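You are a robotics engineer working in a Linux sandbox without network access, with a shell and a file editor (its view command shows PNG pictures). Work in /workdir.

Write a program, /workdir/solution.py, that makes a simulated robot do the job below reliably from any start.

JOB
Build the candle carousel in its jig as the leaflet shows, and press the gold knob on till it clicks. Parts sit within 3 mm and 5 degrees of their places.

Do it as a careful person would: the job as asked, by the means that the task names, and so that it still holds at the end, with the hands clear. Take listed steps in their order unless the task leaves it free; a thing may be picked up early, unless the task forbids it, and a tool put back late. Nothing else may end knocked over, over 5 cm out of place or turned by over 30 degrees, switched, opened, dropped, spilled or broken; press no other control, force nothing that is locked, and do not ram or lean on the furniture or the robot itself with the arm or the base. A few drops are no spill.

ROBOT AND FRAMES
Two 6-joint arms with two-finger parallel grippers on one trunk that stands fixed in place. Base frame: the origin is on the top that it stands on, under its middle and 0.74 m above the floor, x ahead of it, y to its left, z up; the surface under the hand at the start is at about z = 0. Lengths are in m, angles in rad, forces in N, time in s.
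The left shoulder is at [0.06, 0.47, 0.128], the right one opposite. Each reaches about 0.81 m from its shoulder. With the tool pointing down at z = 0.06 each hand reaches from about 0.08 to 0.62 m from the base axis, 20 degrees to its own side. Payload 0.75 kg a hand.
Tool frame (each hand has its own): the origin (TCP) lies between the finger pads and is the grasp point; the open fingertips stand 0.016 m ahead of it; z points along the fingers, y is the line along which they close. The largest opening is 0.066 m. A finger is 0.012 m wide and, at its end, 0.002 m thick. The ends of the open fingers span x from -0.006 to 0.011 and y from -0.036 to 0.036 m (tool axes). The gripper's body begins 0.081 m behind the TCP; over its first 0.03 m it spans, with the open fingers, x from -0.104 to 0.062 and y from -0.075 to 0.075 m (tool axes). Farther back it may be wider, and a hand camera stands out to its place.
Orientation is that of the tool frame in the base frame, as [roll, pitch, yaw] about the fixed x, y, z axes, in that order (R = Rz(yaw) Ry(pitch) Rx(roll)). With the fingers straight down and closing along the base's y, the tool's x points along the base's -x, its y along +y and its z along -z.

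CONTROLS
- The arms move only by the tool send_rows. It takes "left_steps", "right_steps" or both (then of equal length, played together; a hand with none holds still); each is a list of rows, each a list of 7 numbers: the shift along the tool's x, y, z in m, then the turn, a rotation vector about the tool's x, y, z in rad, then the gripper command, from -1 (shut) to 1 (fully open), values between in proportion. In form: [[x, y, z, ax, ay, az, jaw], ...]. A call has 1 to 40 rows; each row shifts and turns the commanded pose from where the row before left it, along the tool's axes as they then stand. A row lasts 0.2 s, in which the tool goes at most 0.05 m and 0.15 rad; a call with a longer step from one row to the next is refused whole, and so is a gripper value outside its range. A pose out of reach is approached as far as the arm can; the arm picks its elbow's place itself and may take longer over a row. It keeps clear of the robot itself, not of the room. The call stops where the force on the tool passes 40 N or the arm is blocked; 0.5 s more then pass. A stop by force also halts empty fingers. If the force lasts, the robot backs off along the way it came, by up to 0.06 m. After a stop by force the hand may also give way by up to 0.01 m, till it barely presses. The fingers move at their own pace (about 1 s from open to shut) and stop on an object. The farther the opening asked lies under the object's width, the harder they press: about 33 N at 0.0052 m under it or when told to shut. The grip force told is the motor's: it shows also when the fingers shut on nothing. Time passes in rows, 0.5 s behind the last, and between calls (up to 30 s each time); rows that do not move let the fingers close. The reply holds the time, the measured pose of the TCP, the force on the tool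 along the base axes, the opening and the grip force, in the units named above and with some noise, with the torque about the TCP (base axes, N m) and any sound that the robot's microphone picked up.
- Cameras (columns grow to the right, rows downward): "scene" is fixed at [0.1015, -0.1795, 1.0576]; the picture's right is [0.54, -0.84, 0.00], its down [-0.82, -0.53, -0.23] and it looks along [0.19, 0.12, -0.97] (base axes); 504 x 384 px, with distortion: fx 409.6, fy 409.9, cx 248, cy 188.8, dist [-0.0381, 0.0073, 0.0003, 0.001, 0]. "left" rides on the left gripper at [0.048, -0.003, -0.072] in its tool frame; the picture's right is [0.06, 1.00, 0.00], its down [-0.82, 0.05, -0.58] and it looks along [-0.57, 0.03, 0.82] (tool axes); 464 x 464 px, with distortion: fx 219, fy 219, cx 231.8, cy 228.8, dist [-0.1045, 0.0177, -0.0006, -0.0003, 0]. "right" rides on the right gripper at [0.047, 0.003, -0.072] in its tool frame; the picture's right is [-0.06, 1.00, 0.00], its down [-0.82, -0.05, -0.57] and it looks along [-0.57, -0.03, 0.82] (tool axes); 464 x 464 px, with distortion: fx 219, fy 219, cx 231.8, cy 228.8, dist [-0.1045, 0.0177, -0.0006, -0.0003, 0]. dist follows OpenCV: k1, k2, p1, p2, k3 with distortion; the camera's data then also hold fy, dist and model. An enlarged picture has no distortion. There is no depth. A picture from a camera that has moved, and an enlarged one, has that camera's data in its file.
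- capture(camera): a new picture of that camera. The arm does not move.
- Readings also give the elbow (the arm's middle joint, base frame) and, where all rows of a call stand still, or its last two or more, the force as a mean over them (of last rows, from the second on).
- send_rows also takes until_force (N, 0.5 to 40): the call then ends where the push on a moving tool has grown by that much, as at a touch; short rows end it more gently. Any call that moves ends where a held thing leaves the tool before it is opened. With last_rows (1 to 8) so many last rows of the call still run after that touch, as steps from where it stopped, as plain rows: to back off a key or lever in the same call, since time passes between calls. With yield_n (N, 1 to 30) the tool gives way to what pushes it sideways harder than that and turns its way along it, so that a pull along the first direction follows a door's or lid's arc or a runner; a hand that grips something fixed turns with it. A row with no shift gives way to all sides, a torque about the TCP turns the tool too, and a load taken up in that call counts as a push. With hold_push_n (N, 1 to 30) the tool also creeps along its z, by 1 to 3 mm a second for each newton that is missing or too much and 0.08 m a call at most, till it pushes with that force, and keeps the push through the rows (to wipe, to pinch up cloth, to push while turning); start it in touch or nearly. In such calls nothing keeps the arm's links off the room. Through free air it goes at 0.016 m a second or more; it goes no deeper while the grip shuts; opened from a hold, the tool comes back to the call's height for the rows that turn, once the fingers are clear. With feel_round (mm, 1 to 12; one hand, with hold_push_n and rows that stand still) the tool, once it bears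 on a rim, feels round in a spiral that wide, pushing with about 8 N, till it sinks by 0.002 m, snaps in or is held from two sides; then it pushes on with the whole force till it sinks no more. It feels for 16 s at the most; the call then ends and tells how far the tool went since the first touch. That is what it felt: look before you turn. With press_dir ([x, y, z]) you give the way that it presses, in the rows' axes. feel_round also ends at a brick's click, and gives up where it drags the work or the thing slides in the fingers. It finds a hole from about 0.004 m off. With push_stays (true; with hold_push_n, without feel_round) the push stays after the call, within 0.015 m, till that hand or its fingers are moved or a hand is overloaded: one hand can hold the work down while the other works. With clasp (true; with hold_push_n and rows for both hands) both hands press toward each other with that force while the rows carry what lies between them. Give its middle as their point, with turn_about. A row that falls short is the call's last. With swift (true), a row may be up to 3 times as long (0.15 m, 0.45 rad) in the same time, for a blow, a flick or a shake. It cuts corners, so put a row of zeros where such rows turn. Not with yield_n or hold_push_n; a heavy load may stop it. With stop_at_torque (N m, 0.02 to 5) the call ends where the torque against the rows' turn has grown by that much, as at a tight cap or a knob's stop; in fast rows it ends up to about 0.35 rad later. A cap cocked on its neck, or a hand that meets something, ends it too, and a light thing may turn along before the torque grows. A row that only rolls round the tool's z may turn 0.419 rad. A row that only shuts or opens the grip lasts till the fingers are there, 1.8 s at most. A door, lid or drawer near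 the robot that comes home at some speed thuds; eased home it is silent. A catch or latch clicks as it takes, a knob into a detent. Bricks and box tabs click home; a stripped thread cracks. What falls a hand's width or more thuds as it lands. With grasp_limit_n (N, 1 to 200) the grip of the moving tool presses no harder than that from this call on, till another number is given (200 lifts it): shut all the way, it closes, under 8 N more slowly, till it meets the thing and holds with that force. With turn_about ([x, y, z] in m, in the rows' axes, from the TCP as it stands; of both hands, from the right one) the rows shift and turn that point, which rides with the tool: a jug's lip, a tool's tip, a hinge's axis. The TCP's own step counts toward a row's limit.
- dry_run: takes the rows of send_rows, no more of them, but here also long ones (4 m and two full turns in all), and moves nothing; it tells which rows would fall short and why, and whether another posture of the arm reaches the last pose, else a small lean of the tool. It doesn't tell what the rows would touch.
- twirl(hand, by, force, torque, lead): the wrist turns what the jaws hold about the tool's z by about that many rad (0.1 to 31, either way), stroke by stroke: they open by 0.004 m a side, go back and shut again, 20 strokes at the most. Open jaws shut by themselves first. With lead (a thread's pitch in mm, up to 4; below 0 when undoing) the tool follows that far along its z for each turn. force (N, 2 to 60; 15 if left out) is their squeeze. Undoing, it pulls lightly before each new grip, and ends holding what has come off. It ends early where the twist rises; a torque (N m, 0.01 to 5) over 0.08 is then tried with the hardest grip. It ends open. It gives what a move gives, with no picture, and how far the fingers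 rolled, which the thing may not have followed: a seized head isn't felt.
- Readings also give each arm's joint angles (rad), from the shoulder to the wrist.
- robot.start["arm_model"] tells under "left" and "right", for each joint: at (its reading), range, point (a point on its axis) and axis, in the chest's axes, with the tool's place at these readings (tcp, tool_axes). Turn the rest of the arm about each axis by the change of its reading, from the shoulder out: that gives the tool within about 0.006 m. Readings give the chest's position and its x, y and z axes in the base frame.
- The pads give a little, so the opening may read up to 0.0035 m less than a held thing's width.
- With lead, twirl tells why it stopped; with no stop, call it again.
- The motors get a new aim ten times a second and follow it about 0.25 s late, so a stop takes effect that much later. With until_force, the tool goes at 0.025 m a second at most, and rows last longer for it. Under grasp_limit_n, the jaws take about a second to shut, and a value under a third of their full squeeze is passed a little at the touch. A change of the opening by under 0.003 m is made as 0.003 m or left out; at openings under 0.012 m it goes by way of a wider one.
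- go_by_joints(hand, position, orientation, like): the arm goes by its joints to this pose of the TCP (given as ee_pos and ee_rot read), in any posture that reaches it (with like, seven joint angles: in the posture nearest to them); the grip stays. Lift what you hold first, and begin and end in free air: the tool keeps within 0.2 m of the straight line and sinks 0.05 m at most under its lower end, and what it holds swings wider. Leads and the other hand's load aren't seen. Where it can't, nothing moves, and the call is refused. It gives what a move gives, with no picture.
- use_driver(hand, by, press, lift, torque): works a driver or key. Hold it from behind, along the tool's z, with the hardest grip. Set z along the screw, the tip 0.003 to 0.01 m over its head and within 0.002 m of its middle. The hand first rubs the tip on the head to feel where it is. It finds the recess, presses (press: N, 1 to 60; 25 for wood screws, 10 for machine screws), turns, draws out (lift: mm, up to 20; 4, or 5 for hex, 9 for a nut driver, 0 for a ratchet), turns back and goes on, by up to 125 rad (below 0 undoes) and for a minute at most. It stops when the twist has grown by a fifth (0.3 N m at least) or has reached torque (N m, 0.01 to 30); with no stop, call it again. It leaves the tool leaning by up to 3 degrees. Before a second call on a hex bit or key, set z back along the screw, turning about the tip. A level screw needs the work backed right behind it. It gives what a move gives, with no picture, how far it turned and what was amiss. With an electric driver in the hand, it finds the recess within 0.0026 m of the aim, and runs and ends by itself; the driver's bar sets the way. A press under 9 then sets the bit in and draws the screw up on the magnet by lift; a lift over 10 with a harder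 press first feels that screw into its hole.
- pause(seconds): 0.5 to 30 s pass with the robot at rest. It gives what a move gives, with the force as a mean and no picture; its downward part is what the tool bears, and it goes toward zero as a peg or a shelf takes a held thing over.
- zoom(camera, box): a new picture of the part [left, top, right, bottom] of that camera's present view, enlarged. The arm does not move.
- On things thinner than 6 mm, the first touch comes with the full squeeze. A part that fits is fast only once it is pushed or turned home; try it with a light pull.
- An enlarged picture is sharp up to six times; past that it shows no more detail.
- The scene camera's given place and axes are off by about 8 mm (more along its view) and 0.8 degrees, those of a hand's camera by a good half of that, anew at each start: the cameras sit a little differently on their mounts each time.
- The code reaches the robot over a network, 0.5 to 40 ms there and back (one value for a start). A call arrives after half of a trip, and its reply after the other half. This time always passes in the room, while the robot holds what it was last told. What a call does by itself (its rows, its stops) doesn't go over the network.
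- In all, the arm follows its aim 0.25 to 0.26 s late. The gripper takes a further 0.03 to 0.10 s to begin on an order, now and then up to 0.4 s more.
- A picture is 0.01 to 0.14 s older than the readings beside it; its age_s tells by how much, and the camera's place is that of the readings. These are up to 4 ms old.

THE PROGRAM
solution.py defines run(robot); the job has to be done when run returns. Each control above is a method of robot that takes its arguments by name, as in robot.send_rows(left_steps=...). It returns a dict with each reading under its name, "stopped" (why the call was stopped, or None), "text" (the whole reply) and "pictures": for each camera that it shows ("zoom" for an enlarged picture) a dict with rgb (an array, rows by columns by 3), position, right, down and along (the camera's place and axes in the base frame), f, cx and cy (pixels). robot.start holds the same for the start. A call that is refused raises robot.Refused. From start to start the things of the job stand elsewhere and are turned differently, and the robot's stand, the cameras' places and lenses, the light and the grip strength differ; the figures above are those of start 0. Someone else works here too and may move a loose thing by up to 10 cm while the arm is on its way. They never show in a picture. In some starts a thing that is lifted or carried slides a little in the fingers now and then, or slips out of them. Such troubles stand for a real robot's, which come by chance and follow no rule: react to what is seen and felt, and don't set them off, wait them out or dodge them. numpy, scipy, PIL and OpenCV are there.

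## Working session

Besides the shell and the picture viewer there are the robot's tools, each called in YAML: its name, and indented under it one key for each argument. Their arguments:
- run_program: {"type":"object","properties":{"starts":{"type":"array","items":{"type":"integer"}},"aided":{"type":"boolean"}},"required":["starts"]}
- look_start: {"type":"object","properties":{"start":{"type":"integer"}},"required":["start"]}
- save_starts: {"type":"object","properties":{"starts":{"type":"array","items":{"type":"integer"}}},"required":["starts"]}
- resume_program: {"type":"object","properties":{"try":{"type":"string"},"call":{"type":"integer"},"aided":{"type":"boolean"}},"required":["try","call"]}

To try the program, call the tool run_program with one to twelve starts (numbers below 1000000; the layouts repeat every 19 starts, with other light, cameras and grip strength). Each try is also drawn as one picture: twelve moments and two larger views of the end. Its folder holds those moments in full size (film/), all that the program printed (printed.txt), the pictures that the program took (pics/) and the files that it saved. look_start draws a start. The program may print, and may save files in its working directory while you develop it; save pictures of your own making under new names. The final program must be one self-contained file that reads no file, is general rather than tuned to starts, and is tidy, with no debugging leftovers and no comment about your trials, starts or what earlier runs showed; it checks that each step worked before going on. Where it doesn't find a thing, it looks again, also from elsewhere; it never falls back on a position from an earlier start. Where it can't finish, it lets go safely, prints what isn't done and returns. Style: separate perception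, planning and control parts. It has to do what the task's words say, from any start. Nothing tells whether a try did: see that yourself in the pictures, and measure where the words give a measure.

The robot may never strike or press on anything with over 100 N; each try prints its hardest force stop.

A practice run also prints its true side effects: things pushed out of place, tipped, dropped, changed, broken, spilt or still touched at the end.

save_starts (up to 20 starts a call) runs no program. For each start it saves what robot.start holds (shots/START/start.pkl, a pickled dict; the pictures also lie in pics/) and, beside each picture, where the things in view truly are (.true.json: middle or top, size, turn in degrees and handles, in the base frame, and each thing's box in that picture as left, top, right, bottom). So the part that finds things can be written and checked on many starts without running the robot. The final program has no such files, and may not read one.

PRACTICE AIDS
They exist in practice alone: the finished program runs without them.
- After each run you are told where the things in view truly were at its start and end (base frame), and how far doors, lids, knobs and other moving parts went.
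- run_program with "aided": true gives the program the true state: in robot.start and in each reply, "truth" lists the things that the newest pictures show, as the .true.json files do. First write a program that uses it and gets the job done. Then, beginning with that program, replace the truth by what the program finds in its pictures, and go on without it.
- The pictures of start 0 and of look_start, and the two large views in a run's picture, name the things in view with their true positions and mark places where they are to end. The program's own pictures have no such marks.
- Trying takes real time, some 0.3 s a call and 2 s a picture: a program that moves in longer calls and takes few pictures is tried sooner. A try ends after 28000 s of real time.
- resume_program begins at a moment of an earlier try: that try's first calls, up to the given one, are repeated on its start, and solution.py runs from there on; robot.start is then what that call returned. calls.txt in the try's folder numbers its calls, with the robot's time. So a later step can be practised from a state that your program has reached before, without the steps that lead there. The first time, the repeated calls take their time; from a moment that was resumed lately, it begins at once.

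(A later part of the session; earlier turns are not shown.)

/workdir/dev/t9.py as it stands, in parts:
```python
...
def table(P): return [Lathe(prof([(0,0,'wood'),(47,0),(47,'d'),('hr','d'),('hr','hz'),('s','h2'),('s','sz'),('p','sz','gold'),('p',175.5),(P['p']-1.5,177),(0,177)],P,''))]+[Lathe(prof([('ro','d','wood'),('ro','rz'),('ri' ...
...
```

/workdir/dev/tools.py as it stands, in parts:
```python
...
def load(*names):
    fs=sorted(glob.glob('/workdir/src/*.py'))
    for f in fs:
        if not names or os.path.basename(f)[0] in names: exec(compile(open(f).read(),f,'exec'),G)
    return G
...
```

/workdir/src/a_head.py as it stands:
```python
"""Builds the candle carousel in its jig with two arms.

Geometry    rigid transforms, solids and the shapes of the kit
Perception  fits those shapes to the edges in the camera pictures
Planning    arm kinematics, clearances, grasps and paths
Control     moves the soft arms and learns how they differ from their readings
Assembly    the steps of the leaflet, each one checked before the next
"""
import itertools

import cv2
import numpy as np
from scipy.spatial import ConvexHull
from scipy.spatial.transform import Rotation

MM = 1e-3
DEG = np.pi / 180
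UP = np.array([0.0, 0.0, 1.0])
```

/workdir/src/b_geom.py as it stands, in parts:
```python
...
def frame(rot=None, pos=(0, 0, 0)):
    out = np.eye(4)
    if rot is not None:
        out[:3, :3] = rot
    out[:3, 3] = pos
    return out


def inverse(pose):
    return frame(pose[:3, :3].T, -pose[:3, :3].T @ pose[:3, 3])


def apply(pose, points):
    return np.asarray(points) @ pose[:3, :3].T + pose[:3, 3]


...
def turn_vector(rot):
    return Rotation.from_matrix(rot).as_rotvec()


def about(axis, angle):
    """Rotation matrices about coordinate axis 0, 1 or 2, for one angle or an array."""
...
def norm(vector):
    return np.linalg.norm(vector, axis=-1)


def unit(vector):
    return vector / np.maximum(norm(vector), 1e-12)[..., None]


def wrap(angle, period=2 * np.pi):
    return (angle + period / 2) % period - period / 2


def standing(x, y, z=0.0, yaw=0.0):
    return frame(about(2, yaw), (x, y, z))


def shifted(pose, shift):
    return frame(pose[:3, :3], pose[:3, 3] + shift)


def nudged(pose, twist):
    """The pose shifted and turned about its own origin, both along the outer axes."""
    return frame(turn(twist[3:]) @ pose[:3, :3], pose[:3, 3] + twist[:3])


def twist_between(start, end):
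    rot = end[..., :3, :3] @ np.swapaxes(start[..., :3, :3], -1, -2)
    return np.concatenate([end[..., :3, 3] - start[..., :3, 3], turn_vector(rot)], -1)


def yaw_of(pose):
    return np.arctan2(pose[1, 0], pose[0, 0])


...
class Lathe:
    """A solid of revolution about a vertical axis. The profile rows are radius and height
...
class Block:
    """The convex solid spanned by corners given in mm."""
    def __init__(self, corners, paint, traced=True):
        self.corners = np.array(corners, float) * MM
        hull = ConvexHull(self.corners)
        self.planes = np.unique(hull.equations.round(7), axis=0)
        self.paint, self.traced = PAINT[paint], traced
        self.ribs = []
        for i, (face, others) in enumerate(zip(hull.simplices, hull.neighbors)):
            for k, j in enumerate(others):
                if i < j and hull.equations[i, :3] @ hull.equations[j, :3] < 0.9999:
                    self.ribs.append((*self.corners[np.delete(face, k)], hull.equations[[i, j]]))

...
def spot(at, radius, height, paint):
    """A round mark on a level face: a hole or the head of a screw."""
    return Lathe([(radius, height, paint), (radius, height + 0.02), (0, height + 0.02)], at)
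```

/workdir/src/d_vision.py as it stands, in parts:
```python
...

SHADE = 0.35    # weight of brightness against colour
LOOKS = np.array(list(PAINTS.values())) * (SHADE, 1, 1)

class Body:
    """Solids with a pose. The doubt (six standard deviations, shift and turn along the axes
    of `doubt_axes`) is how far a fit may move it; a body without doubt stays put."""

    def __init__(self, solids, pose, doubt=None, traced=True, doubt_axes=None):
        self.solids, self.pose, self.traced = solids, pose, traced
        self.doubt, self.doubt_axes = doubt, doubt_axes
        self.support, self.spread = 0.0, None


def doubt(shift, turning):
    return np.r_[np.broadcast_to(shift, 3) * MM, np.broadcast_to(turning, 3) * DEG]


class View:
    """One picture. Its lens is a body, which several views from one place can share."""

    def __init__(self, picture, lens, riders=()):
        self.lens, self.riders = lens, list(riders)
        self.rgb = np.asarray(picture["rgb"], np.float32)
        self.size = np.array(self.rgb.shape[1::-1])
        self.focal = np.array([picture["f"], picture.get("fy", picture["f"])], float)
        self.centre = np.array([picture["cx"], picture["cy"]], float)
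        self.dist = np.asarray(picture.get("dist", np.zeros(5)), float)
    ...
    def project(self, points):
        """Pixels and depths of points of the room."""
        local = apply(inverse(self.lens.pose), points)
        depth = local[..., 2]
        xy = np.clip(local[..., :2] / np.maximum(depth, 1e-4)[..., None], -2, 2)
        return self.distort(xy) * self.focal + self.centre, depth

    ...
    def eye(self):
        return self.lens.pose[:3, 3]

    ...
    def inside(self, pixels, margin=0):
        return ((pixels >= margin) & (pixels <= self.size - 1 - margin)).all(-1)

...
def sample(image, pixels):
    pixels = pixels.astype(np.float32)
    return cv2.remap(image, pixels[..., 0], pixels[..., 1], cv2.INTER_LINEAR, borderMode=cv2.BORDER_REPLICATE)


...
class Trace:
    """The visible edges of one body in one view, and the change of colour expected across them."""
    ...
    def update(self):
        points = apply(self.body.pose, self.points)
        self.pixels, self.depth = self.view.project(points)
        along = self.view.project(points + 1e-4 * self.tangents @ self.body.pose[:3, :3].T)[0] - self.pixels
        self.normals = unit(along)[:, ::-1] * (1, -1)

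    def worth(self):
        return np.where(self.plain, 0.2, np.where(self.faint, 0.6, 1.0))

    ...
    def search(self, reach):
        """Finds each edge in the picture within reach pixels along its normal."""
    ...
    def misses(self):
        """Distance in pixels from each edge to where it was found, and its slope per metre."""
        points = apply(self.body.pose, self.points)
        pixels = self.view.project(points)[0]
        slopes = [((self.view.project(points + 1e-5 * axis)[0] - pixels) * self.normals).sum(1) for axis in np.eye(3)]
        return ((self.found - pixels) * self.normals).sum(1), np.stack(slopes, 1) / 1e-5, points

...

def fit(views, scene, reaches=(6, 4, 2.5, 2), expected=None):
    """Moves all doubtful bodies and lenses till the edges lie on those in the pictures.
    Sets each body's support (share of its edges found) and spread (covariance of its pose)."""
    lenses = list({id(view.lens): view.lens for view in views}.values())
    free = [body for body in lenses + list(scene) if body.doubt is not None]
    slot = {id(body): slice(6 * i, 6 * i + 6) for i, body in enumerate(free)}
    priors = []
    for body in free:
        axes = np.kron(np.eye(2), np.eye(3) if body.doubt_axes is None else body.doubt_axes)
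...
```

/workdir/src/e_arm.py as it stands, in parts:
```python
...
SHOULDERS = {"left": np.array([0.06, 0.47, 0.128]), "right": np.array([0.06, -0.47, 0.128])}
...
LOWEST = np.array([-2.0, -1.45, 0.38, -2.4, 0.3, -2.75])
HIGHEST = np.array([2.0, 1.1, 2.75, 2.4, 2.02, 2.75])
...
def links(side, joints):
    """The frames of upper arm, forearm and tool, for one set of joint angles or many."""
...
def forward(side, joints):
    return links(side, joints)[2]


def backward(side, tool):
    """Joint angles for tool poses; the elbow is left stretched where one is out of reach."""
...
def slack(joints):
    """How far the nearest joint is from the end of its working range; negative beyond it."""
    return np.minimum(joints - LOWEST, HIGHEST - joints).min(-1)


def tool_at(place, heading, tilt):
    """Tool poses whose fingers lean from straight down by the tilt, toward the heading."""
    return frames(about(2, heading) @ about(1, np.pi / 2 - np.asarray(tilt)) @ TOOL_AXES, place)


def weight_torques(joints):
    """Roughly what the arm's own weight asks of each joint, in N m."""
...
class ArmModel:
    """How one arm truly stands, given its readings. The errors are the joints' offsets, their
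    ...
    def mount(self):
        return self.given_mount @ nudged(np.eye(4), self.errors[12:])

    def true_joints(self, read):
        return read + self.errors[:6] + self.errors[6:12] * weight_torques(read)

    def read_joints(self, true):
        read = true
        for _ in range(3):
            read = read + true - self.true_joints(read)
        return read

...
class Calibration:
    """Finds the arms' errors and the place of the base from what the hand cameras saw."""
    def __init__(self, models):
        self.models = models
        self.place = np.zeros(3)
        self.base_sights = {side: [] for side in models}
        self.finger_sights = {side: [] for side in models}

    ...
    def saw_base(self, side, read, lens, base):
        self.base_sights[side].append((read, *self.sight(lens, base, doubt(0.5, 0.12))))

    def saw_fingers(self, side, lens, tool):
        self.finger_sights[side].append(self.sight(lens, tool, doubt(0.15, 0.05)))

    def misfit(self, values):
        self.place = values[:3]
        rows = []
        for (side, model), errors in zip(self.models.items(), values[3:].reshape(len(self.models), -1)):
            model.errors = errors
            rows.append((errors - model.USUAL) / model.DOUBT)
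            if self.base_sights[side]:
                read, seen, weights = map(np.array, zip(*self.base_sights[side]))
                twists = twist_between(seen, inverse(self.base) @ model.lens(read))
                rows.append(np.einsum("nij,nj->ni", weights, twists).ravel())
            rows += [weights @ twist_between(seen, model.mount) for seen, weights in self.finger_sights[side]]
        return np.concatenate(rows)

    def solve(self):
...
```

```bash
cd /workdir; cat >> src/b_geom.py <<'E'


def wedge(near, far, paint, traced=True):
    """The solid between two level rectangles, each given as its x range, y range and height."""
    return Block([(x, y, z) for xs, ys, z in (near, far) for x in xs for y in ys], paint, traced)


class Bulk:
    """The room a thing takes up, as six-sided blocks and as balls (x, y, z, radius). The edges
    of the blocks are among the balls, with no radius."""

    def __init__(self, blocks=(), balls=(), pitch=0.03):
        points = [np.linspace(a, b, int(norm(b - a) / pitch) + 2) for block in blocks for a, b, _ in block.ribs]
        points = np.unique(np.vstack(points + [np.zeros((0, 3))]).round(6), axis=0)
        self.balls = np.vstack([np.pad(points, ((0, 0), (0, 1))), np.reshape(balls, (-1, 4))])
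        self.planes = np.array([block.planes for block in blocks]).reshape(-1, 6, 4)

    @staticmethod
    def of(pieces):
        """The union of (bulk, pose) pairs."""
        out = Bulk()
        for bulk, pose in pieces:
            out.balls = np.vstack([out.balls, np.c_[apply(pose, bulk.balls[:, :3]), bulk.balls[:, 3]]])
            out.planes = np.vstack([out.planes, bulk.planes @ inverse(pose)])
        return out


def rod(radius, foot, top):
    """Balls that fill an upright cylinder given in mm."""
    inset = min(0.6 * radius, (top - foot) / 2)
    heights = np.linspace(foot + inset, top - inset, int((top - foot) / max(radius, 5)) + 1)
    return [np.array([0, 0, z, radius]) * MM for z in heights]


def post(radius, foot, top):
    return [box((-radius, radius), (-radius, radius), (foot, top), "wood")]


def disc(radius, foot, top):
    """Four blocks that make up an octagon."""
    corners = box((-radius, radius), (-0.414 * radius, 0.414 * radius), (foot, top), "wood").corners / MM
    return [Block(corners @ about(2, k * 45 * DEG), "wood") for k in range(4)]
E
python3 - <<'E'
s=open('/workdir/src/b_geom.py').read()
s=s.replace('''        self.planes = np.unique(hull.equations.round(7), axis=0)
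''','''        alike = hull.equations[:, :3] @ hull.equations[:, :3].T > 0.9999
        self.planes = hull.equations[np.unique(alike.argmax(1))]
''').replace("if i < j and hull.equations[i, :3] @ hull.equations[j, :3] < 0.9999:","if i < j and not alike[i, j]:")
open('/workdir/src/b_geom.py','w').write(s)
E
cat > src/c_kit.py <<'E'
# ======================================================================================
# Geometry: the kit and the hands (mm)
# ======================================================================================

BASE_TOP, WASHER_TOP, PIN_TOP = 22.0, 26.2, 44.5
CUP_PLACES, CUP_FLOOR, CUP_RIM = list(itertools.product((-62, 62), repeat=2)), 24.0, 36.3
PILLAR_PLACES, PILLAR_FOOT, PILLAR_HEAD, PILLAR_TOP = [(0, -70), (0, 70)], 12.0, 139.0, 151.0
RING_PLACES = [(31 * np.cos(a), 31 * np.sin(a)) for a in np.arange(3) * 120 * DEG]
DISC_TOP, RING_RIM, SHAFT_TOP, SPINDLE_TOP = 7.7, 13.7, 141.0, 177.0
HUB_TOP = 26.0


class Kind:
    """A sort of thing: its look, the room it takes up standing and carried, and how it is
    gripped (height of the pads' middle, width there, and the tool's tilts, best first)."""

    def __init__(self, name, solids, bulk, load=None, grip=0.0, width=0.0, tilts=(), period=0.0):
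        self.name, self.solids, self.bulk, self.load = name, solids, bulk, load or bulk
        self.grip, self.width, self.tilts = grip * MM, width * MM, np.array(tilts) * DEG
        self.period = period * DEG
        self.height = (self.load.balls[:, 2] + self.load.balls[:, 3]).max()
        self.radius = norm(self.load.balls[:, :2]).max()


BASE = Kind(
    "base",
    [box((-85, 85), (-85, 85), (4, BASE_TOP), "green"),
     Lathe([(11.1, BASE_TOP, "gold"), (11.1, WASHER_TOP), (3.8, WASHER_TOP), (3.8, 43), (2.3, PIN_TOP), (0, PIN_TOP)]),
     *[Lathe([(16, BASE_TOP, "gold"), (16, 23.5), (10.4, 23.5), (10.4, CUP_RIM), (7.6, CUP_RIM), (7.6, CUP_FLOOR),
              (0, CUP_FLOOR)], at) for at in CUP_PLACES],
     *[spot(at, 5.1, BASE_TOP, "hole") for at in PILLAR_PLACES],
     box((-97, 97), (-97, 97), (0, 4), "walnut", traced=False),
     *[box(*sides, (4, 12), "walnut", traced=False)
       for across in ((86, 97), (-97, -86)) for sides in ((across, (-30, 30)), ((-30, 30), across))]],
    Bulk([box((-85, 85), (-85, 85), (0, BASE_TOP), "green"), box((-97, 97), (-97, 97), (0, 12), "walnut")],
         [np.array([x, y, 27, 12]) * MM for x, y in CUP_PLACES] + rod(4, BASE_TOP, PIN_TOP), pitch=0.06),
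    period=180)

TURNTABLE = Kind(
    "turntable",
    [Lathe([(0, 0, "wood"), (47, 0), (47, DISC_TOP), (9, DISC_TOP), (9, 22), (4, 28), (4, SHAFT_TOP),
            (2.4, SHAFT_TOP, "gold"), (2.4, 174.8), (1.6, 176.4), (0, SPINDLE_TOP)]),
     *[Lathe([(13, DISC_TOP, "wood"), (14.45, DISC_TOP), (14.45, RING_RIM), (11.35, RING_RIM), (11.35, DISC_TOP),
              (10, DISC_TOP)], at) for at in RING_PLACES]],
    Bulk(disc(47, 0, RING_RIM), rod(9, 8, 28) + rod(4, 28, SHAFT_TOP) + rod(2.6, SHAFT_TOP, SPINDLE_TOP), pitch=0.1),
    Bulk(disc(47, 0, RING_RIM) + post(4, RING_RIM, SPINDLE_TOP)),
    grip=130, width=8, tilts=(45, 55, 35, 62), period=120)

SNOWMAN = Kind(
    "snowman",
    [Lathe([(0, 0, "white"), (10.8, 0), (10.8, 8.8), (12.5, 14), (12.55, 18), (11.35, 22), (8.8, 26.4, "red"),
            (9.9, 26.4), (9.9, 30.4), (8.9, 30.4, "white"), (9.8, 35), (9, 38), (7.3, 41.5, "black"), (10.3, 41.5),
            (10.3, 43.6), (7, 43.6), (7, 55), (6, 56), (0, 56)])],
    Bulk([], rod(12.6, 0, 27) + rod(10.3, 27, 44) + rod(7.5, 44, 56)),
    Bulk(post(11.5, 0, 44) + post(7, 44, 56)),
    grip=41, width=20, tilts=(45, 38, 52, 30, 20))

CANDLE = Kind(
    "candle",
    [Lathe([(0, 0, "red"), (7.3, 0), (7.3, 53.3), (2.95, 61.7), (0, 61.7)])],
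    Bulk([], rod(7.5, 0, 58) + rod(3, 58, 66)), Bulk(post(7, 0, 66)),
    grip=46, width=14.6, tilts=(35, 42, 28, 20, 50, 13))

PILLAR = Kind(
    "pillar",
    [Lathe([(0, 0, "wood"), (4.7, 0), (4.7, PILLAR_FOOT), (11.2, PILLAR_FOOT), (11.2, 22), (8.3, 27.6), (11.3, 38),
            (7.6, 50.6), (8.7, 70), (9.3, 95), (9, 115), (7, 121.3), (11.2, 127.7), (11.2, PILLAR_HEAD),
            (4.06, PILLAR_HEAD), (4.06, 150), (3.1, PILLAR_TOP), (0, PILLAR_TOP)])],
    Bulk([], rod(11.4, PILLAR_FOOT, PILLAR_HEAD) + rod(4.2, PILLAR_HEAD, PILLAR_TOP)),
    Bulk(post(4.5, 0, PILLAR_FOOT) + post(10.5, PILLAR_FOOT, PILLAR_HEAD) + post(4, PILLAR_HEAD, PILLAR_TOP)),
    grip=134, width=22.4, tilts=(42, 35, 50, 28, 20, 57))

BAR = Kind(
    "bar",
    [box((-86, 86), (-13, 13), (0, 12), "green"), *[spot((x, 0), 5, 12, "hole") for x in (-70, 0, 70)]],
    Bulk([box((-86, 86), (-13, 13), (0, 12), "green")]),
    grip=12, width=26, tilts=(20, 27, 12, 33, 4), period=180)

FAN = Kind(
    "fan",
    [Lathe([(0, 0, "red"), (15.9, 0), (15.9, 24.65), (14.55, HUB_TOP), (2.6, HUB_TOP, "hole"), (0, HUB_TOP)]),
     Lathe([(15.9, 8, "wood"), (82, 8), (82, 12), (15.9, 14)], traced=False)],
    Bulk(disc(80, 2, 15) + post(14, 0, HUB_TOP)),
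    grip=26.5, width=31.8, tilts=(20, 27, 12, 33, 4))

KNOB = Kind(
    "knob",
    [Lathe([(0, 0, "gold"), (10, 0), (10, 11.4), (4.9, 17.3), (7.8, 21), (8, 24), (6.2, 28), (1, 36), (0, 36)])],
    Bulk([], rod(10.5, 0, 14) + rod(8, 14, 36)), Bulk(post(9.5, 0, 36)),
    grip=12, width=20, tilts=(20, 27, 12, 33, 4))

LEAFLET = Kind("leaflet", [Block([(x + d, y, z) for x, z in ((-96, 0), (80, 262)) for y in (-210, 210) for d in (0, 2)], "white")],
               Bulk([wedge(((-97, 97), (-210, 210), 0), ((78, 97), (-210, 210), 265), "white")]), period=360)

PAD = np.array([3.0, 0.0, 8.0]) * MM    # the middle of the pads in the tool frame
PALM = [box((-27, 27), (-76, 76), (-100, -70), "hand", False), box((27, 62), (-14, 14), (-96, -70), "hand", False),
        box((-118, -37), (-25, 25), (-138, -94), "hand", False), box((-37, 20), (-34, 34), (-220, -100), "hand", False)]
FOREARM_BLOCK = box((-30, 325), (-33, 33), (-28, 28), "hand", False)
FOREARM_BULK = Bulk([FOREARM_BLOCK], pitch=0.06)
TURRET = Bulk([box((-85, 85), (-85, 85), (-128, 45), "hand")], pitch=0.06)
POLE = Bulk([box((-55, 55), (-55, 55), (0, 40), "hand"), box((-28, 28), (-28, 28), (0, 800), "hand")], pitch=0.04)


@functools.cache
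def fingers(opening):
    """The solids of both fingers for an opening in mm."""
    solids = []
    for side in (1, -1):
        tip, middle, root = (((x0, x1), side * (opening / 2 + np.array([y0, y1])), z) for x0, x1, y0, y1, z in
                             ((-1.9, 8.5, 0, 0.6, 16), (-9.3, 15, 2, 11.8, -12), (-25, 28, 3, 27, -52)))
        solids += [wedge(tip, middle, "hand"), wedge(middle, root, "hand", False),
                   box(root[0], root[1], (-70, -52), "hand", False)]
    return solids


@functools.cache
def hand_bulk(opening):
    return Bulk(fingers(opening) + PALM, pitch=0.045)
E
sed -i 's/^import itertools/import functools\nimport itertools/; s/^from scipy.spatial import ConvexHull/from scipy.sparse.csgraph import dijkstra\nfrom scipy.spatial import ConvexHull/' src/a_head.py
cat > src/f_plan.py <<'E'
# ======================================================================================
# Planning: clearances, paths and viewpoints
# ======================================================================================

LEVERS = np.array([0.55, 0.55, 0.45, 0.2, 0.25, 0.12])    # metres that the hand goes for a radian
TRAVEL_MARGINS = np.array([0.02, 0.085])                  # from known things, and above the table
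FAR = 0.06                                                # larger gaps aren't told apart
DICE = np.random.default_rng(0)


def depth_outside(planes, points):
    """For points (..., 3), about how far they are from the nearest of the blocks."""
    flat = np.pad(points.reshape(-1, 3), ((0, 0), (0, 1)), constant_values=1).astype(np.float32)
    heights = planes.transpose(1, 0, 2).reshape(-1, 4).astype(np.float32) @ flat.T
    return heights.reshape(6, len(planes), -1).max(0).min(0).reshape(points.shape[:-1])


def gaps(bulk, poses, fixed):
    """For each pose of a bulk made of blocks: its gap to the fixed bulk, and to the table."""
    points = bulk.balls[:, :3] @ np.swapaxes(poses[:, :3, :3], 1, 2) + poses[:, None, :3, 3]
    low, high = points.min((0, 1)) - FAR, points.max((0, 1)) + FAR
    gap = np.full(len(poses), FAR)
    balls = fixed.balls[((fixed.balls[:, :3] > low) & (fixed.balls[:, :3] < high)).all(1)]
    if len(balls):
        local = (balls[:, :3] - poses[:, None, :3, 3]) @ poses[:, :3, :3]
        gap = np.minimum(gap, (depth_outside(bulk.planes, local) - balls[:, 3]).min(1))
    nearest = np.where(fixed.planes[..., :3] > 0, low, high)
    planes = fixed.planes[((fixed.planes[..., :3] * nearest).sum(-1) + fixed.planes[..., 3] < 0).all(1)]
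    if len(planes):
        gap = np.minimum(gap, depth_outside(planes, points).min(1))
    return np.c_[gap, points[..., 2].min(1)]


class Room:
    """Tells how clear one arm, with its hand and what that holds, is of everything else."""

    def __init__(self, side, hand, things):
        self.side, self.hand, self.things = side, hand, things
        self.with_turret = Bulk.of([(things, np.eye(4)), (TURRET, frame(pos=SHOULDERS[side]))])

    def gaps(self, joints):
        out = []
        for start in range(0, len(joints), 24):
            _, fore, tool = links(self.side, joints[start:start + 24])
            out.append(np.minimum(gaps(self.hand, tool, self.with_turret), gaps(FOREARM_BULK, fore, self.things)))
        return np.vstack(out + [np.zeros((0, 2))])

    def gap(self, tools):
        """The gap to other things for tool poses (..., 4, 4); -1 where the arm doesn't reach."""
        joints = backward(self.side, tools)
        out = np.full(joints.shape[:-1], -1.0)
        able = slack(joints) > 0
        out[able] = self.gaps(joints[able])[:, 0]
        return out

    def route(self, start, goal):
        """Corners of a clear path in joint space, or None. The margins grow from what the two
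        ends have to the full travelling margins."""
        ends = np.array([start, goal])
        end_gaps = self.gaps(ends) - 2 * MM

        def clear(joints):
            away = norm((joints[:, None] - ends) * LEVERS)[..., None]
            needed = np.minimum((end_gaps + away * (0.1, 0.35)).min(1), TRAVEL_MARGINS)
            return (self.gaps(joints) >= needed).all(1)

        def passable(a, b):
            steps = np.linspace(a, b, int(norm((b - a) * LEVERS) / 0.008) + 3)
            return clear(steps[2::4]).all() and clear(steps).all()

        if passable(start, goal):
            return ends
        for count in (40, 160):
            nodes = self.detours(start, goal, count)
            nodes = np.vstack([ends, nodes[clear(nodes)]])
            costs = norm((nodes[:, None] - nodes) * LEVERS) + 0.05
            costs[0, 1] = costs[1, 0] = np.inf
            tested = set()
            while len(tested) < 3 * count:
                before = dijkstra(costs, indices=0, return_predecessors=True)[1]
                chain = [1]
                while chain[-1] > 0:
                    chain.append(before[chain[-1]])
                if chain[-1] < 0:
                    break
                for edge in {tuple(sorted(pair)) for pair in zip(chain, chain[1:])} - tested:
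                    tested.add(edge)
                    if not passable(*nodes[list(edge)]):
                        costs[edge] = costs[edge[::-1]] = np.inf
                        break
                else:
                    return nodes[chain[::-1]]
        return None

    def detours(self, start, goal, count):
        """Random postures above and behind the direct way and its two ends."""
        share = np.clip(DICE.uniform(-0.4, 1.4, (3 * count, 1)), 0, 1)
        tools = forward(self.side, start + share * (goal - start))
        inward = unit((SHOULDERS[self.side] - tools[:, :3, 3]) * (1, 1, 0))
        shift = DICE.uniform(0, 0.25, share.shape) * UP + DICE.uniform(-0.03, 0.2, share.shape) * inward
        tools[:, :3, 3] += (shift + DICE.normal(0, 0.04, shift.shape)) * DICE.uniform(0.25, 1, share.shape)
        joints = np.clip(backward(self.side, tools), LOWEST, HIGHEST)
        return joints[:count]


def straight(side, start, goal, step):
    """Joint angles along the straight line between two tool poses."""
    twist = twist_between(start, goal)
    count = int(max(norm(twist[:3]), 0.2 * norm(twist[3:])) / step) + 1
    return backward(side, np.array([nudged(start, twist * k / count) for k in range(1, count + 1)]))


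def viewpoints(model, target, distances, slopes, count=1500):
    """Random reachable postures whose camera sees the target, clear of the fingers, from
    within the given ranges of distance and of the angle at which it looks down."""
    bearing, slope = DICE.uniform(-np.pi, np.pi, count), DICE.uniform(*slopes, count) * DEG
    sight = np.c_[np.cos(slope) * np.cos(bearing), np.cos(slope) * np.sin(bearing), -np.sin(slope)]
    eyes = target - sight * DICE.uniform(*distances, (count, 1))
    tools = tool_at(eyes, bearing + DICE.uniform(-20, 20, count) * DEG, DICE.uniform(62, 85, count) * DEG - slope)
    tools[:, :3, 3] -= tools[:, :3, :3] @ model.mount[:3, 3]
    joints = backward(model.side, tools)
    return joints[slack(joints) > 0.05]


def parked(side):
    outward = -np.sign(SHOULDERS[side][1]) * 8 * DEG
    place = SHOULDERS[side] + about(2, outward) @ (0.27, 0, 0.17)
    return backward(side, tool_at(place, outward, 15 * DEG))
E
cat > src/g_hand.py <<'E'
# ======================================================================================
# Control
# ======================================================================================

FULL_OPENING = 66 * MM


class Trouble(Exception):
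    """A step didn't go as meant."""


def pose_in(reply, side):
    return frame(Rotation.from_euler("xyz", reply[side + "_ee_rot"]).as_matrix(), reply[side + "_ee_pos"])


def lens_in(picture):
    axes = np.c_[picture["right"], picture["down"], picture["along"]]
    return frame(Rotation.from_matrix(axes).as_matrix(), picture["position"])


class Link:
    """The robot, with its latest readings."""

    def __init__(self, robot):
        self.robot, self.reply = robot, robot.start

    def call(self, name, **arguments):
        try:
            reply = getattr(self.robot, name)(**arguments)
        except self.robot.Refused as refusal:
            raise Trouble(f"{name} was refused: {refusal}") from refusal
        if "left_ee_pos" in reply:
            self.reply = reply
        return reply

    def picture(self, camera, box=None):
        reply = self.call("capture", camera=camera) if box is None else self.call("zoom", camera=camera, box=box)
        return next(iter(reply["pictures"].values()))


class Hand:
    """Moves one arm in true joint angles. A joint hangs off its command by its load and trails
    it by its friction; both are allowed for, and what is left over is learnt on the way."""

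    def __init__(self, link, side):
        self.link, self.side = link, side
        self.model = ArmModel(side, inverse(pose_in(link.reply, side)) @ lens_in(link.reply["pictures"][side]))
        self.command = self.read
        self.asked_opening = FULL_OPENING
        self.learnt = np.zeros((2, 6))
        self.held, self.in_hand = None, None
        self.heard = ""

    @property
    def read(self):
        return backward(self.side, pose_in(self.link.reply, self.side))

    @property
    def joints(self):
        return self.model.true_joints(self.read)

    @property
    def tool(self):
        return forward(self.side, self.joints)

    @property
    def opening(self):
        return self.link.reply[self.side + "_grip_width"]

    def play(self, read, way):
        """By how much the joints' readings lie above their commands when they go that way (+1, -1, 0)."""
        torque = weight_torques(read)
        friction = np.array([3.3, 3.5, 8.5, 3.5, 4, 3]) + np.abs(torque) * (0, 1.7, 0, 0, 0, 0)
        usual = (torque * (0, 2.85, 3.2, 6, 7, 0) - way * friction) * 1e-3
        return usual + self.learnt[0] + way * self.learnt[1]

    def send(self, commands, **options):
        """Plays commanded joint angles, one set a row."""
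        jaw = 2 * self.asked_opening / FULL_OPENING - 1
        poses = forward(self.side, np.vstack([self.command, commands]))
        steps = np.linalg.inv(poses[:-1]) @ poses[1:]
        rows = np.c_[steps[:, :3, 3], turn_vector(steps[:, :3, :3]), np.full(len(steps), jaw)].tolist()
        for start in range(0, len(rows), 40):
            reply = self.link.call("send_rows", **{self.side + "_steps": rows[start:start + 40]}, **options)
            self.heard += reply["text"]
            if reply["stopped"]:
                self.command = self.read - self.play(self.read, 0)
                raise Trouble(f"the {self.side} arm was stopped: {reply['stopped']}")
        self.command = np.array(commands[-1])

    def follow(self, path, learn=False):
        """Goes through true joint angles, one set a row."""
        path = np.vstack([self.read, self.model.read_joints(np.asarray(path))])
        ways = np.clip(np.diff(path, axis=0) / 0.0003, -1, 1)
        self.send(path[1:] - self.play(path[1:], ways))
        if learn:
            sure = (np.abs(ways[-1]) == 1) & (ways[-1] * (path[-1] - path[max(-4, -len(path))]) > 0.006)
            self.learnt += 0.15 * sure * np.clip(self.read - path[-1], -0.008, 0.008) * (np.ones(6), ways[-1])

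    def travel(self, corners):
        """Goes along a path in joint space, slowing down at each corner."""
        path = []
        for start, end in zip(corners, corners[1:]):
            tools = forward(self.side, np.linspace(start, end, 21))
            twists = twist_between(tools[:-1], tools[1:])
            count = int(20 * max(norm(twists[:, :3]).max() / 0.028, norm(twists[:, 3:]).max() / 0.095)) + 3
            pace = np.minimum(np.minimum(np.arange(count) + 0.7, np.arange(count)[::-1] + 0.4), 1.8)
            path += list(start + np.outer(pace.cumsum() / pace.sum(), end - start))
        self.follow(path, learn=True)

    def line(self, goal, step=0.01, learn=False):
        path = straight(self.side, self.tool, goal, step)
        if slack(path).min() < -0.12:
            raise Trouble(f"the {self.side} arm doesn't reach")
        self.follow(path, learn)

    def jump(self, joints):
        """Goes by the robot's own joint motion, which also makes the commanded pose known."""
        read = self.model.read_joints(joints)
        command = read - self.play(read, 0)
        pose = forward(self.side, command)
        self.link.call("go_by_joints", hand=self.side, position=pose[:3, 3].tolist(),
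                       orientation=Rotation.from_matrix(pose[:3, :3]).as_euler("xyz").tolist())
        self.command = command

    def grip(self, opening):
        self.asked_opening = np.clip(opening, 0, FULL_OPENING)
        self.send([self.command])

    def view(self, lens, around=None, radius=None):
        """A picture; if a place is given, an enlarged one that shows the radius around it."""
        box = None
        if around is not None:
            wide = View(self.link.robot.start["pictures"][self.side], lens)
            middle, depth = wide.project(around)
            half = np.clip(radius / max(depth, 0.02) * wide.focal[0], wide.size[0] / 12 + 1, wide.size[0] / 2 - 1)
            middle = np.clip(middle, half, wide.size - half)
            box = [int(value) for value in np.r_[middle - half, middle + half]]
        view = View(self.link.picture(self.side, box), lens)
        return view
E
cat > dev/build.py <<'E'
import glob,sys
s=''
for f in sorted(glob.glob('/workdir/src/*.py')): s+=open(f).read().rstrip('\n')+'\n\n\n'
for h in sys.argv[1:]: s+=open(f'/workdir/dev/{h}.py').read()+'\n\n'
open('/workdir/solution.py','w').write(s.rstrip('\n')+'\n')
print(s.count('\n'),'lines')
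E
cat > /tmp/a.py <<'E'
import sys; sys.path.insert(0,'/workdir/dev')
from tools import *
t=time.time();globals().update(load());print(time.time()-t)
print(len(hand_bulk(66).balls),parked('left'),parked('right'))
th=Bulk.of([(BASE.bulk,standing(.33,.02)),(TURNTABLE.bulk,standing(.33,.02,.026)),(POLE,np.eye(4)),(LEAFLET.bulk,standing(.68,0))]+[(PILLAR.bulk,standing(.33,y,.01)) for y in(-.05,)])
print(th.balls.shape,th.planes.shape)
r=Room('right',hand_bulk(20),th)
a=backward('right',tool_at(np.array([.46,-.2,.11]),30*DEG,20*DEG));b=backward('right',tool_at(np.array([.392,.082,.1]),75*DEG,20*DEG))
print(slack(a),slack(b),r.gaps(np.array([a,b]))*1e3)
t=time.time();print(r.route(a,b),time.time()-t)
e=pickle.load(open('/workdir/runs/007_start11/log.pkl','rb'))
for x in e:
    if x['tag']=='pic' and x['box']: p=x['pic'];print(x['box'],p['f'],p['cx'],p['cy'],np.array(p['along']),p.keys());break
E
python3 /tmp/a.py
```

```text
0.2828991413116455
114 [-0.14 -0.44  1.79 -0.    1.53  0.  ] [ 0.14 -0.44  1.79  0.    1.53 -0.  ]
(382, 4) (9, 6, 4)
0.5639398455206466 0.08389745628864131 [[60.   92.06]
 [10.27 82.06]]
None 0.30930328369140625
[167, 40, 319, 155] 1515.0 268.7 493.5 [ 0.21 -0.95 -0.21] dict_keys(['position', 'right', 'down', 'along', 'f', 'cx', 'cy', 'age_s', 'rgb'])
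```

```bash
cd /workdir; python3 - <<'E'
s=open('src/d_vision.py').read()
a=s.index("class Body:");b=s.index("def doubt(")
s=s[:a]+'''class Body:
    """Solids with a pose. A fit leaves its support (the share of its edges that the pictures
    bear out) and its spread (the covariance of its pose)."""

    def __init__(self, solids, pose):
        self.solids, self.pose = solids, pose
        self.support, self.spread = 0.0, None


class Part(Body):
    def __init__(self, kind, pose):
        super().__init__(kind.solids, pose)
        self.kind, self.placed = kind, False

    def point(self, height):
        return apply(self.pose, height * UP)


'''+s[b:]
s=s.replace('''def doubt(shift, turning):
''','''def doubt(shift, turning):
    """Six standard deviations of a pose, from mm and degrees."""
''')
s=s.replace('''    """One picture. Its lens is a body, which several views from one place can share."""''','''    """One picture. Its lens is a body, which several views from one place can share; the
    riders are bodies that hide things in this view alone."""''')
a=s.index("def fit(")
s=s[:a]+'''def fit(views, scene, doubts, reaches, anchors=(), expected=None):
    """Moves the bodies and lenses that have doubts, from where they are expected, till their
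    edges and those of the anchors lie on the edges in the pictures."""
    slot = {body: slice(6 * i, 6 * i + 6) for i, body in enumerate(doubts)}
    expected = {body: (expected or {}).get(body, body.pose) for body in doubts}
    shown = [body for body in [*doubts, *anchors] if body.solids]
    for reach in reaches:
        traces = [Trace(view, body, scene) for view in views for body in shown]
        traces = [trace for trace in traces if len(trace.points)]
        for trace in traces:
            trace.search(reach)
        for scale in (reach / 1.5, reach / 2.5, max(reach / 4, 0.6)):
            stiffness = np.diag(np.concatenate(list(doubts.values())) ** -2.0)
            pull = stiffness @ np.concatenate([twist_between(body.pose, expected[body]) for body in doubts])
            for trace in traces:
                miss, slope, points = trace.misses()
                weight = trace.weight / (1 + (miss / scale) ** 2) ** 2 / np.clip(scale, 0.7, 3) ** 2
                rows = np.zeros((len(miss), len(pull)))
                for body, sign in ((trace.body, 1), (trace.view.lens, -1)):
                    if body in doubts:
                        rows[:, slot[body]] = sign * np.c_[slope, np.cross(points - body.pose[:3, 3], slope)]
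                stiffness += rows.T @ (rows * weight[:, None])
                pull += rows.T @ (miss * weight)
            spread = np.linalg.inv(stiffness)
            for body in doubts:
                body.pose = nudged(body.pose, (spread @ pull)[slot[body]])
                body.spread = spread[slot[body], slot[body]]
    for body in [*doubts, *anchors]:
        own = [trace for trace in traces if body in (trace.body, trace.view.lens)]
        hits = sum(trace.weight @ (np.abs(trace.misses()[0]) < 1.3) for trace in own)
        body.support = hits / (sum(trace.worth().sum() for trace in own) + 3)
    return traces


def on_table(view, height, pitch):
    """A grid of places over the table, what the view shows there, and where it shows anything."""
    x, y = np.meshgrid(np.arange(*TABLE[0], pitch), np.arange(*TABLE[1], pitch))
    places = np.dstack([x, y, np.full(x.shape, height)])
    pixels, depth = view.project(places)
    return places, sample(view.looks(), pixels), view.inside(pixels) & (depth > 0.05)


def green_square(view):
    """The pose, up to quarter turns, of a green patch as broad as the base; or None."""
    pitch = 3 * MM
    places, looks, seen = on_table(view, BASE_TOP * MM, pitch)
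    green = (seen & (looks[..., 1] < -0.1) & (looks[..., 0] > SHADE * 3.3)).astype(np.uint8)
    for operation, size in ((cv2.MORPH_CLOSE, 9), (cv2.MORPH_OPEN, 19)):
        green = cv2.morphologyEx(green, operation, cv2.getStructuringElement(cv2.MORPH_ELLIPSE, (size, size)))
    count, labels, stats, _ = cv2.connectedComponentsWithStats(green)
    if count < 2:
        return None
    patch = places[labels == 1 + stats[1:, cv2.CC_STAT_AREA].argmax()]
    middle, _, angle = cv2.minAreaRect(patch[:, :2].astype(np.float32))
    return standing(*middle, 0.0, angle * DEG)
'''
s=s.replace("SHADE = 0.35 ","TABLE = ((0.0, 0.72), (-0.62, 0.62))    # the part of the table that the arms work over\nSHADE = 0.35 ")
open('src/d_vision.py','w').write(s)
s=open('src/e_arm.py').read()
s=s.replace('''        self.place = np.zeros(3)
''','''        self.place, self.settled = np.zeros(3), None
''').replace('''        rows = []
        for (side''','''        rows = [] if self.settled is None else [(self.place - self.settled) * 1e6]
        for (side''')
open('src/e_arm.py','w').write(s)
s=open('src/g_hand.py').read()
s=s.replace('''        view = View(self.link.picture(self.side, box), lens)
        return view
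''','''        return View(self.link.picture(self.side, box), lens, [self.fingers()])

    def lens(self):
        return Body([], self.model.lens(self.read))

    def fingers(self):
        return Body(fingers(round(self.opening / MM * 4) / 4), self.tool)

    def arm(self):
        """What the arm hides from other cameras."""
        _, fore, tool = links(self.side, self.joints)
        return [self.fingers(), Body(PALM, tool), Body([FOREARM_BLOCK], fore)]

    def bulk(self, opening=None):
        """The hand with what it holds, in the tool frame."""
        pieces = [(hand_bulk(round((opening or self.opening) / MM)), np.eye(4))]
        return Bulk.of(pieces + ([(self.held.kind.load, self.in_hand)] if self.held else []))
''')
open('src/g_hand.py','w').write(s)
s=open('src/f_plan.py').read()
s=s.replace('''        """Random postures above and behind the direct way and its two ends."""
        share = np.clip(DICE.uniform(-0.4, 1.4, (3 * count, 1)), 0, 1)''','''        """Random postures above, behind and beside the direct way and its two ends."""
        share = np.clip(DICE.uniform(-0.5, 1.5, (count, 1)), 0, 1)''')
s=s.replace('''        tools[:, :3, 3] += (shift + DICE.normal(0, 0.04, shift.shape)) * DICE.uniform(0.25, 1, share.shape)
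        joints = np.clip(backward(self.side, tools), LOWEST, HIGHEST)
        return joints[:count]''','''        size = DICE.uniform(0.15, 1, share.shape)
        tools[:, :3, 3] += shift * size
        joints = backward(self.side, tools) + DICE.normal(0, 1, (count, 6)) * size * (0.2, 0.05, 0.05, 0.1, 0.15, 0.2)
        return np.clip(joints, LOWEST, HIGHEST)''')
s=s.replace("for count in (40, 160):","for count in (50, 200, 600):")
open('src/f_plan.py','w').write(s)
E
cat > src/h_bench.py <<'E'
# ======================================================================================
# The bench: what stands where, and how the hands get about and look at it
# ======================================================================================

UNSEEN = Bulk([box((0, 800), (-700, 700), (0, 195), "table")], pitch=0.05)    # until the table is surveyed
LENS_DOUBT = doubt(1.2, 0.3)
MIDDLE = np.array([0.33, 0.0, 0.0])


class Bench:
    def __init__(self, robot):
        self.link = Link(robot)
        self.hands = [Hand(self.link, side) for side in SHOULDERS]
        self.calibration = Calibration({hand.side: hand.model for hand in self.hands})
        self.base, self.things, self.surveyed = None, [], False

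    def other(self, hand):
        return self.hands[hand is self.hands[0]]

    def all(self, kind):
        return [thing for thing in self.things if thing.kind is kind]

    def room(self, hand, bulk=None, without=(), other_arm=True):
        """The room for one hand, among all things but those left out."""
        other = self.other(hand)
        pieces = [(POLE, np.eye(4)), (TURRET, frame(pos=SHOULDERS[other.side]))]
        pieces += [(thing.kind.bulk, thing.pose) for thing in self.things if thing not in (*without, hand.held)]
        if not self.surveyed:
            pieces.append((UNSEEN, np.eye(4)))
        if other_arm:
            _, fore, tool = links(other.side, other.joints)
            pieces += [(other.bulk(), tool), (FOREARM_BULK, fore)]
        return Room(hand.side, bulk or hand.bulk(), Bulk.of(pieces))

    def go(self, hand, joints):
        """Takes a hand to a posture by a clear path; the other hand makes way if it has to."""
        if norm((joints - hand.joints) * LEVERS) < 0.01:
            return
        room, other = self.room(hand), self.other(hand)
        alone = self.room(hand, other_arm=False).gaps(joints[None])[0, 0]
        corners = room.route(hand.joints, joints) if room.gaps(joints[None])[0, 0] >= min(alone, 0.03) else None
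        if corners is None and norm((other.joints - parked(other.side)) * LEVERS) > 0.03:
            self.park(other)
            corners = self.room(hand).route(hand.joints, joints)
        if corners is None:
            raise Trouble(f"no clear way for the {hand.side} arm")
        hand.travel(corners)

    def park(self, hand):
        corners = self.room(hand).route(hand.joints, parked(hand.side))
        if corners is None:
            raise Trouble(f"no clear way back for the {hand.side} arm")
        hand.travel(corners)

    def view(self, hand, lens, around=None, radius=None):
        view = hand.view(lens, around, radius)
        view.riders += self.other(hand).arm()
        return view

    def best_viewpoint(self, hand, target, distances, slopes, merit, gap=0.025):
        """The clear posture for a look at the target that has the most merit; or None."""
        joints = viewpoints(hand.model, target, distances, slopes)
        found = self.room(hand, other_arm=self.other(hand).held is not None).gaps(joints)
        joints = joints[(found[:, 0] > gap) & (found[:, 1] > 0.06)]
        return joints[np.argmax(merit(joints))] if len(joints) else None

    def wake(self):
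        """Lifts the hands from wherever they stand and parks them."""
        for hand in self.hands:
            inward = unit((SHOULDERS[hand.side] - hand.tool[:3, 3]) * (1, 1, 0))
            hand.send(straight(hand.side, hand.tool, shifted(hand.tool, 0.07 * (UP + inward)), 0.02))
            hand.jump(parked(hand.side))

    def meet_base(self, hand):
        """Looks for the base with a hand whose errors aren't known yet."""
        aims = [MIDDLE + (0, y, 0) for y in (0, -0.25, 0.25)] + [MIDDLE - (0.15, 0, 0)] * 2
        if self.base:
            aims.insert(0, self.base.point(0))
        for aim in aims:
            for _ in range(3):
                self.go(hand, self.fresh_viewpoint(hand, aim, (0.33, 0.45), (45, 75)))
                view = self.view(hand, hand.lens())
                square = green_square(view)
                if square is None:
                    break
                fits = []
                for quarter in (0, 1):
                    base, view.lens = Part(BASE, square @ standing(0, 0, 0, quarter * np.pi / 2)), hand.lens()
                    fit([view], [base], {view.lens: doubt(20, 4)}, (24, 16, 10, 6, 4, 3, 2), [base])
                    fits.append((base, view.lens))
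                base, lens = max(fits, key=lambda pair: pair[0].support)
                if base.support > 0.55:
                    if self.base is None:
                        self.base = Part(BASE, base.pose)
                        self.things.append(self.base)
                        self.calibration.place = np.r_[base.pose[:2, 3], yaw_of(base.pose)]
                    if abs(wrap(yaw_of(base.pose) - yaw_of(self.base.pose))) > np.pi / 2:
                        base.pose = base.pose @ standing(0, 0, 0, np.pi)
                    return self.learn(hand, lens, base)
                aim = square[:3, 3]
        raise Trouble("the base wasn't found")

    def fresh_viewpoint(self, hand, target, distances, slopes):
        """A viewpoint near the target, in a posture unlike those that the base was seen from."""
        known = np.array([sight[0] for sight in self.calibration.base_sights[hand.side]] + [hand.joints])

        def merit(joints):
            novelty = norm((joints[:, None] - known) * (1, 1, 1, 0.8, 1, 0.5)).min(1)
            return np.minimum(novelty, 0.9) - 3 * norm(forward(hand.side, joints)[:, :3, 3] - target)

        for more in (0, 0.15, 0.3):
            joints = self.best_viewpoint(hand, target, (distances[0], distances[1] + more),
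                                         (slopes[0] - 60 * more, slopes[1]), merit)
            if joints is not None:
                return joints
        raise Trouble(f"the {hand.side} hand finds no viewpoint")

    def learn(self, hand, lens, base):
        self.calibration.saw_base(hand.side, hand.read, lens, base.pose)
        self.calibration.solve()
        self.base.pose = self.calibration.base

    def study_fingers(self, hand, wide):
        """Finds how the camera sits on the hand from where it shows the fingertips."""
        grip, lens = hand.fingers(), hand.lens()
        wide.lens = lens
        doubts = {lens: doubt(4, 0.4)}
        fit([wide], [grip], doubts, (18, 12, 8, 5), [grip])
        close = hand.view(lens, apply(grip.pose, (0, 0, 0.008)), hand.opening / 2 + 0.02)
        close.riders = []
        fit([wide, close], [grip], doubts, (6, 4, 3, 2), [grip])
        if grip.support > 0.55:
            self.calibration.saw_fingers(hand.side, lens, grip.pose)

    def calibrate(self):
        """Has each hand look at the base, and at its own fingers, in several postures."""
        for hand in self.hands:
            self.meet_base(hand)
            for opening in (0.066, 0.02, 0.04, 0.02, 0.066, 0.066, 0.066, 0.066, 0.066):
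                hand.asked_opening = opening
                self.go(hand, self.fresh_viewpoint(hand, self.base.point(0), (0.28, 0.42), (35, 88)))
                lens = hand.lens()
                views = [self.view(hand, lens)]
                fit(views, self.things, {lens: doubt(6, 2)}, (16, 10, 6, 4), [self.base])
                views.append(self.view(hand, lens, self.base.point(0.02), 0.125))
                fit(views, self.things, {lens: doubt(6, 2)}, (5, 3, 2, 2), [self.base])
                if self.base.support > 0.55:
                    self.learn(hand, lens, self.base)
                if len(self.calibration.finger_sights[hand.side]) < 3:
                    views[0].riders = []
                    self.study_fingers(hand, views[0])
                if len(self.calibration.base_sights[hand.side]) >= 6:
                    break
            self.park(hand)
        self.calibration.solve()
        self.calibration.settled = self.calibration.place.copy()
        self.base.pose = self.calibration.base
E
cat > dev/dbg.py <<'E'
# ---- development hooks
import pickle, time, sys
np.set_printoptions(precision=2, suppress=True, linewidth=200)
_fit, _N, FITS = fit, [0], []
def _overlay(view, traces):
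    im = view.rgb.astype(np.uint8)[..., ::-1].copy()
    for t in traces:
        if t.view is view:
            t.update(); ok = (np.abs(t.misses()[0]) < 1.3) & (t.weight > .1)
            for p, o in zip(t.pixels, ok):
                cv2.circle(im, tuple(int(x) for x in p * 16), 12, (255, 120, 0) if o else (255, 0, 255), -1, cv2.LINE_AA, 4)
    return im
def fit(views, scene, doubts, reaches, anchors=(), expected=None):
    before = {b: b.pose for b in doubts}
    traces = _fit(views, scene, doubts, reaches, anchors, expected)
    if reaches[-1] <= 2:
        _N[0] += 1
        name = lambda b: b.kind.name if hasattr(b, "kind") else "fingers" if b.solids else "lens"
        print(f"  fit {_N[0]} {sys._getframe(1).f_code.co_name}:", "; ".join(
            f"{name(b)} {b.support:.2f}" + (f" {twist_between((expected or before).get(b, before[b]), b.pose) / doubt(1, 1)}" if b in doubts else "") for b in [*doubts, *anchors]))
        cv2.imwrite(f"fit{_N[0]:03d}.jpg", np.hstack([cv2.resize(_overlay(v, traces), (464, 464)) for v in views]), [1, 88])
        FITS.append(dict(n=_N[0], views=[dict(pic=v.pic, lens=id(v.lens), pose=v.lens.pose, riders=[(r.solids is PALM, len(r.solids), r.solids[0].corners[0, 1], r.pose) for r in v.riders]) for v in views],
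                         scene=[(name(b), b.pose, b in doubts, b in anchors) for b in scene]))
    return traces
_vinit = View.__init__
def _vi(self, picture, lens, riders=()):
    _vinit(self, picture, lens, riders); self.pic = picture
View.__init__ = _vi
def save():
    pickle.dump(FITS, open("fits.pkl", "wb"))
NAMES = {"spindle turntable": (TURNTABLE, 30), "snowman figure": (SNOWMAN, 0), "taper candle": (CANDLE, 0), "turned pillar": (PILLAR, 0),
         "bridge bar": (BAR, 0), "fan wheel": (FAN, 0), "spindle knob": (KNOB, 0), "carousel leaflet": (LEAFLET, 90)}
E
cat > dev/x1.py <<'E'
def run(robot):
    b=Bench(robot); t=time.time()
    try:
        b.wake(); b.calibrate()
    finally: save()
    print(b.link.reply['t'],time.time()-t,b.calibration.place*(1e3,1e3,1/DEG))
    for h in b.hands:
        e=h.model.errors; print(e[:6]/DEG,e[6:12]*1e3,e[12:]/doubt(1,1)); print(h.learnt*1e3)
        for s,w in b.calibration.finger_sights[h.side]: print('  f',twist_between(s,h.model.mount)/doubt(1,1),w@twist_between(s,h.model.mount))
        for r,s,w in b.calibration.base_sights[h.side]: print('  b',twist_between(s,inverse(b.base.pose)@h.model.lens(r))/doubt(1,1),r)
E
python3 dev/build.py dbg x1; python3 -c "import solution"
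```

```text
1329 lines
```

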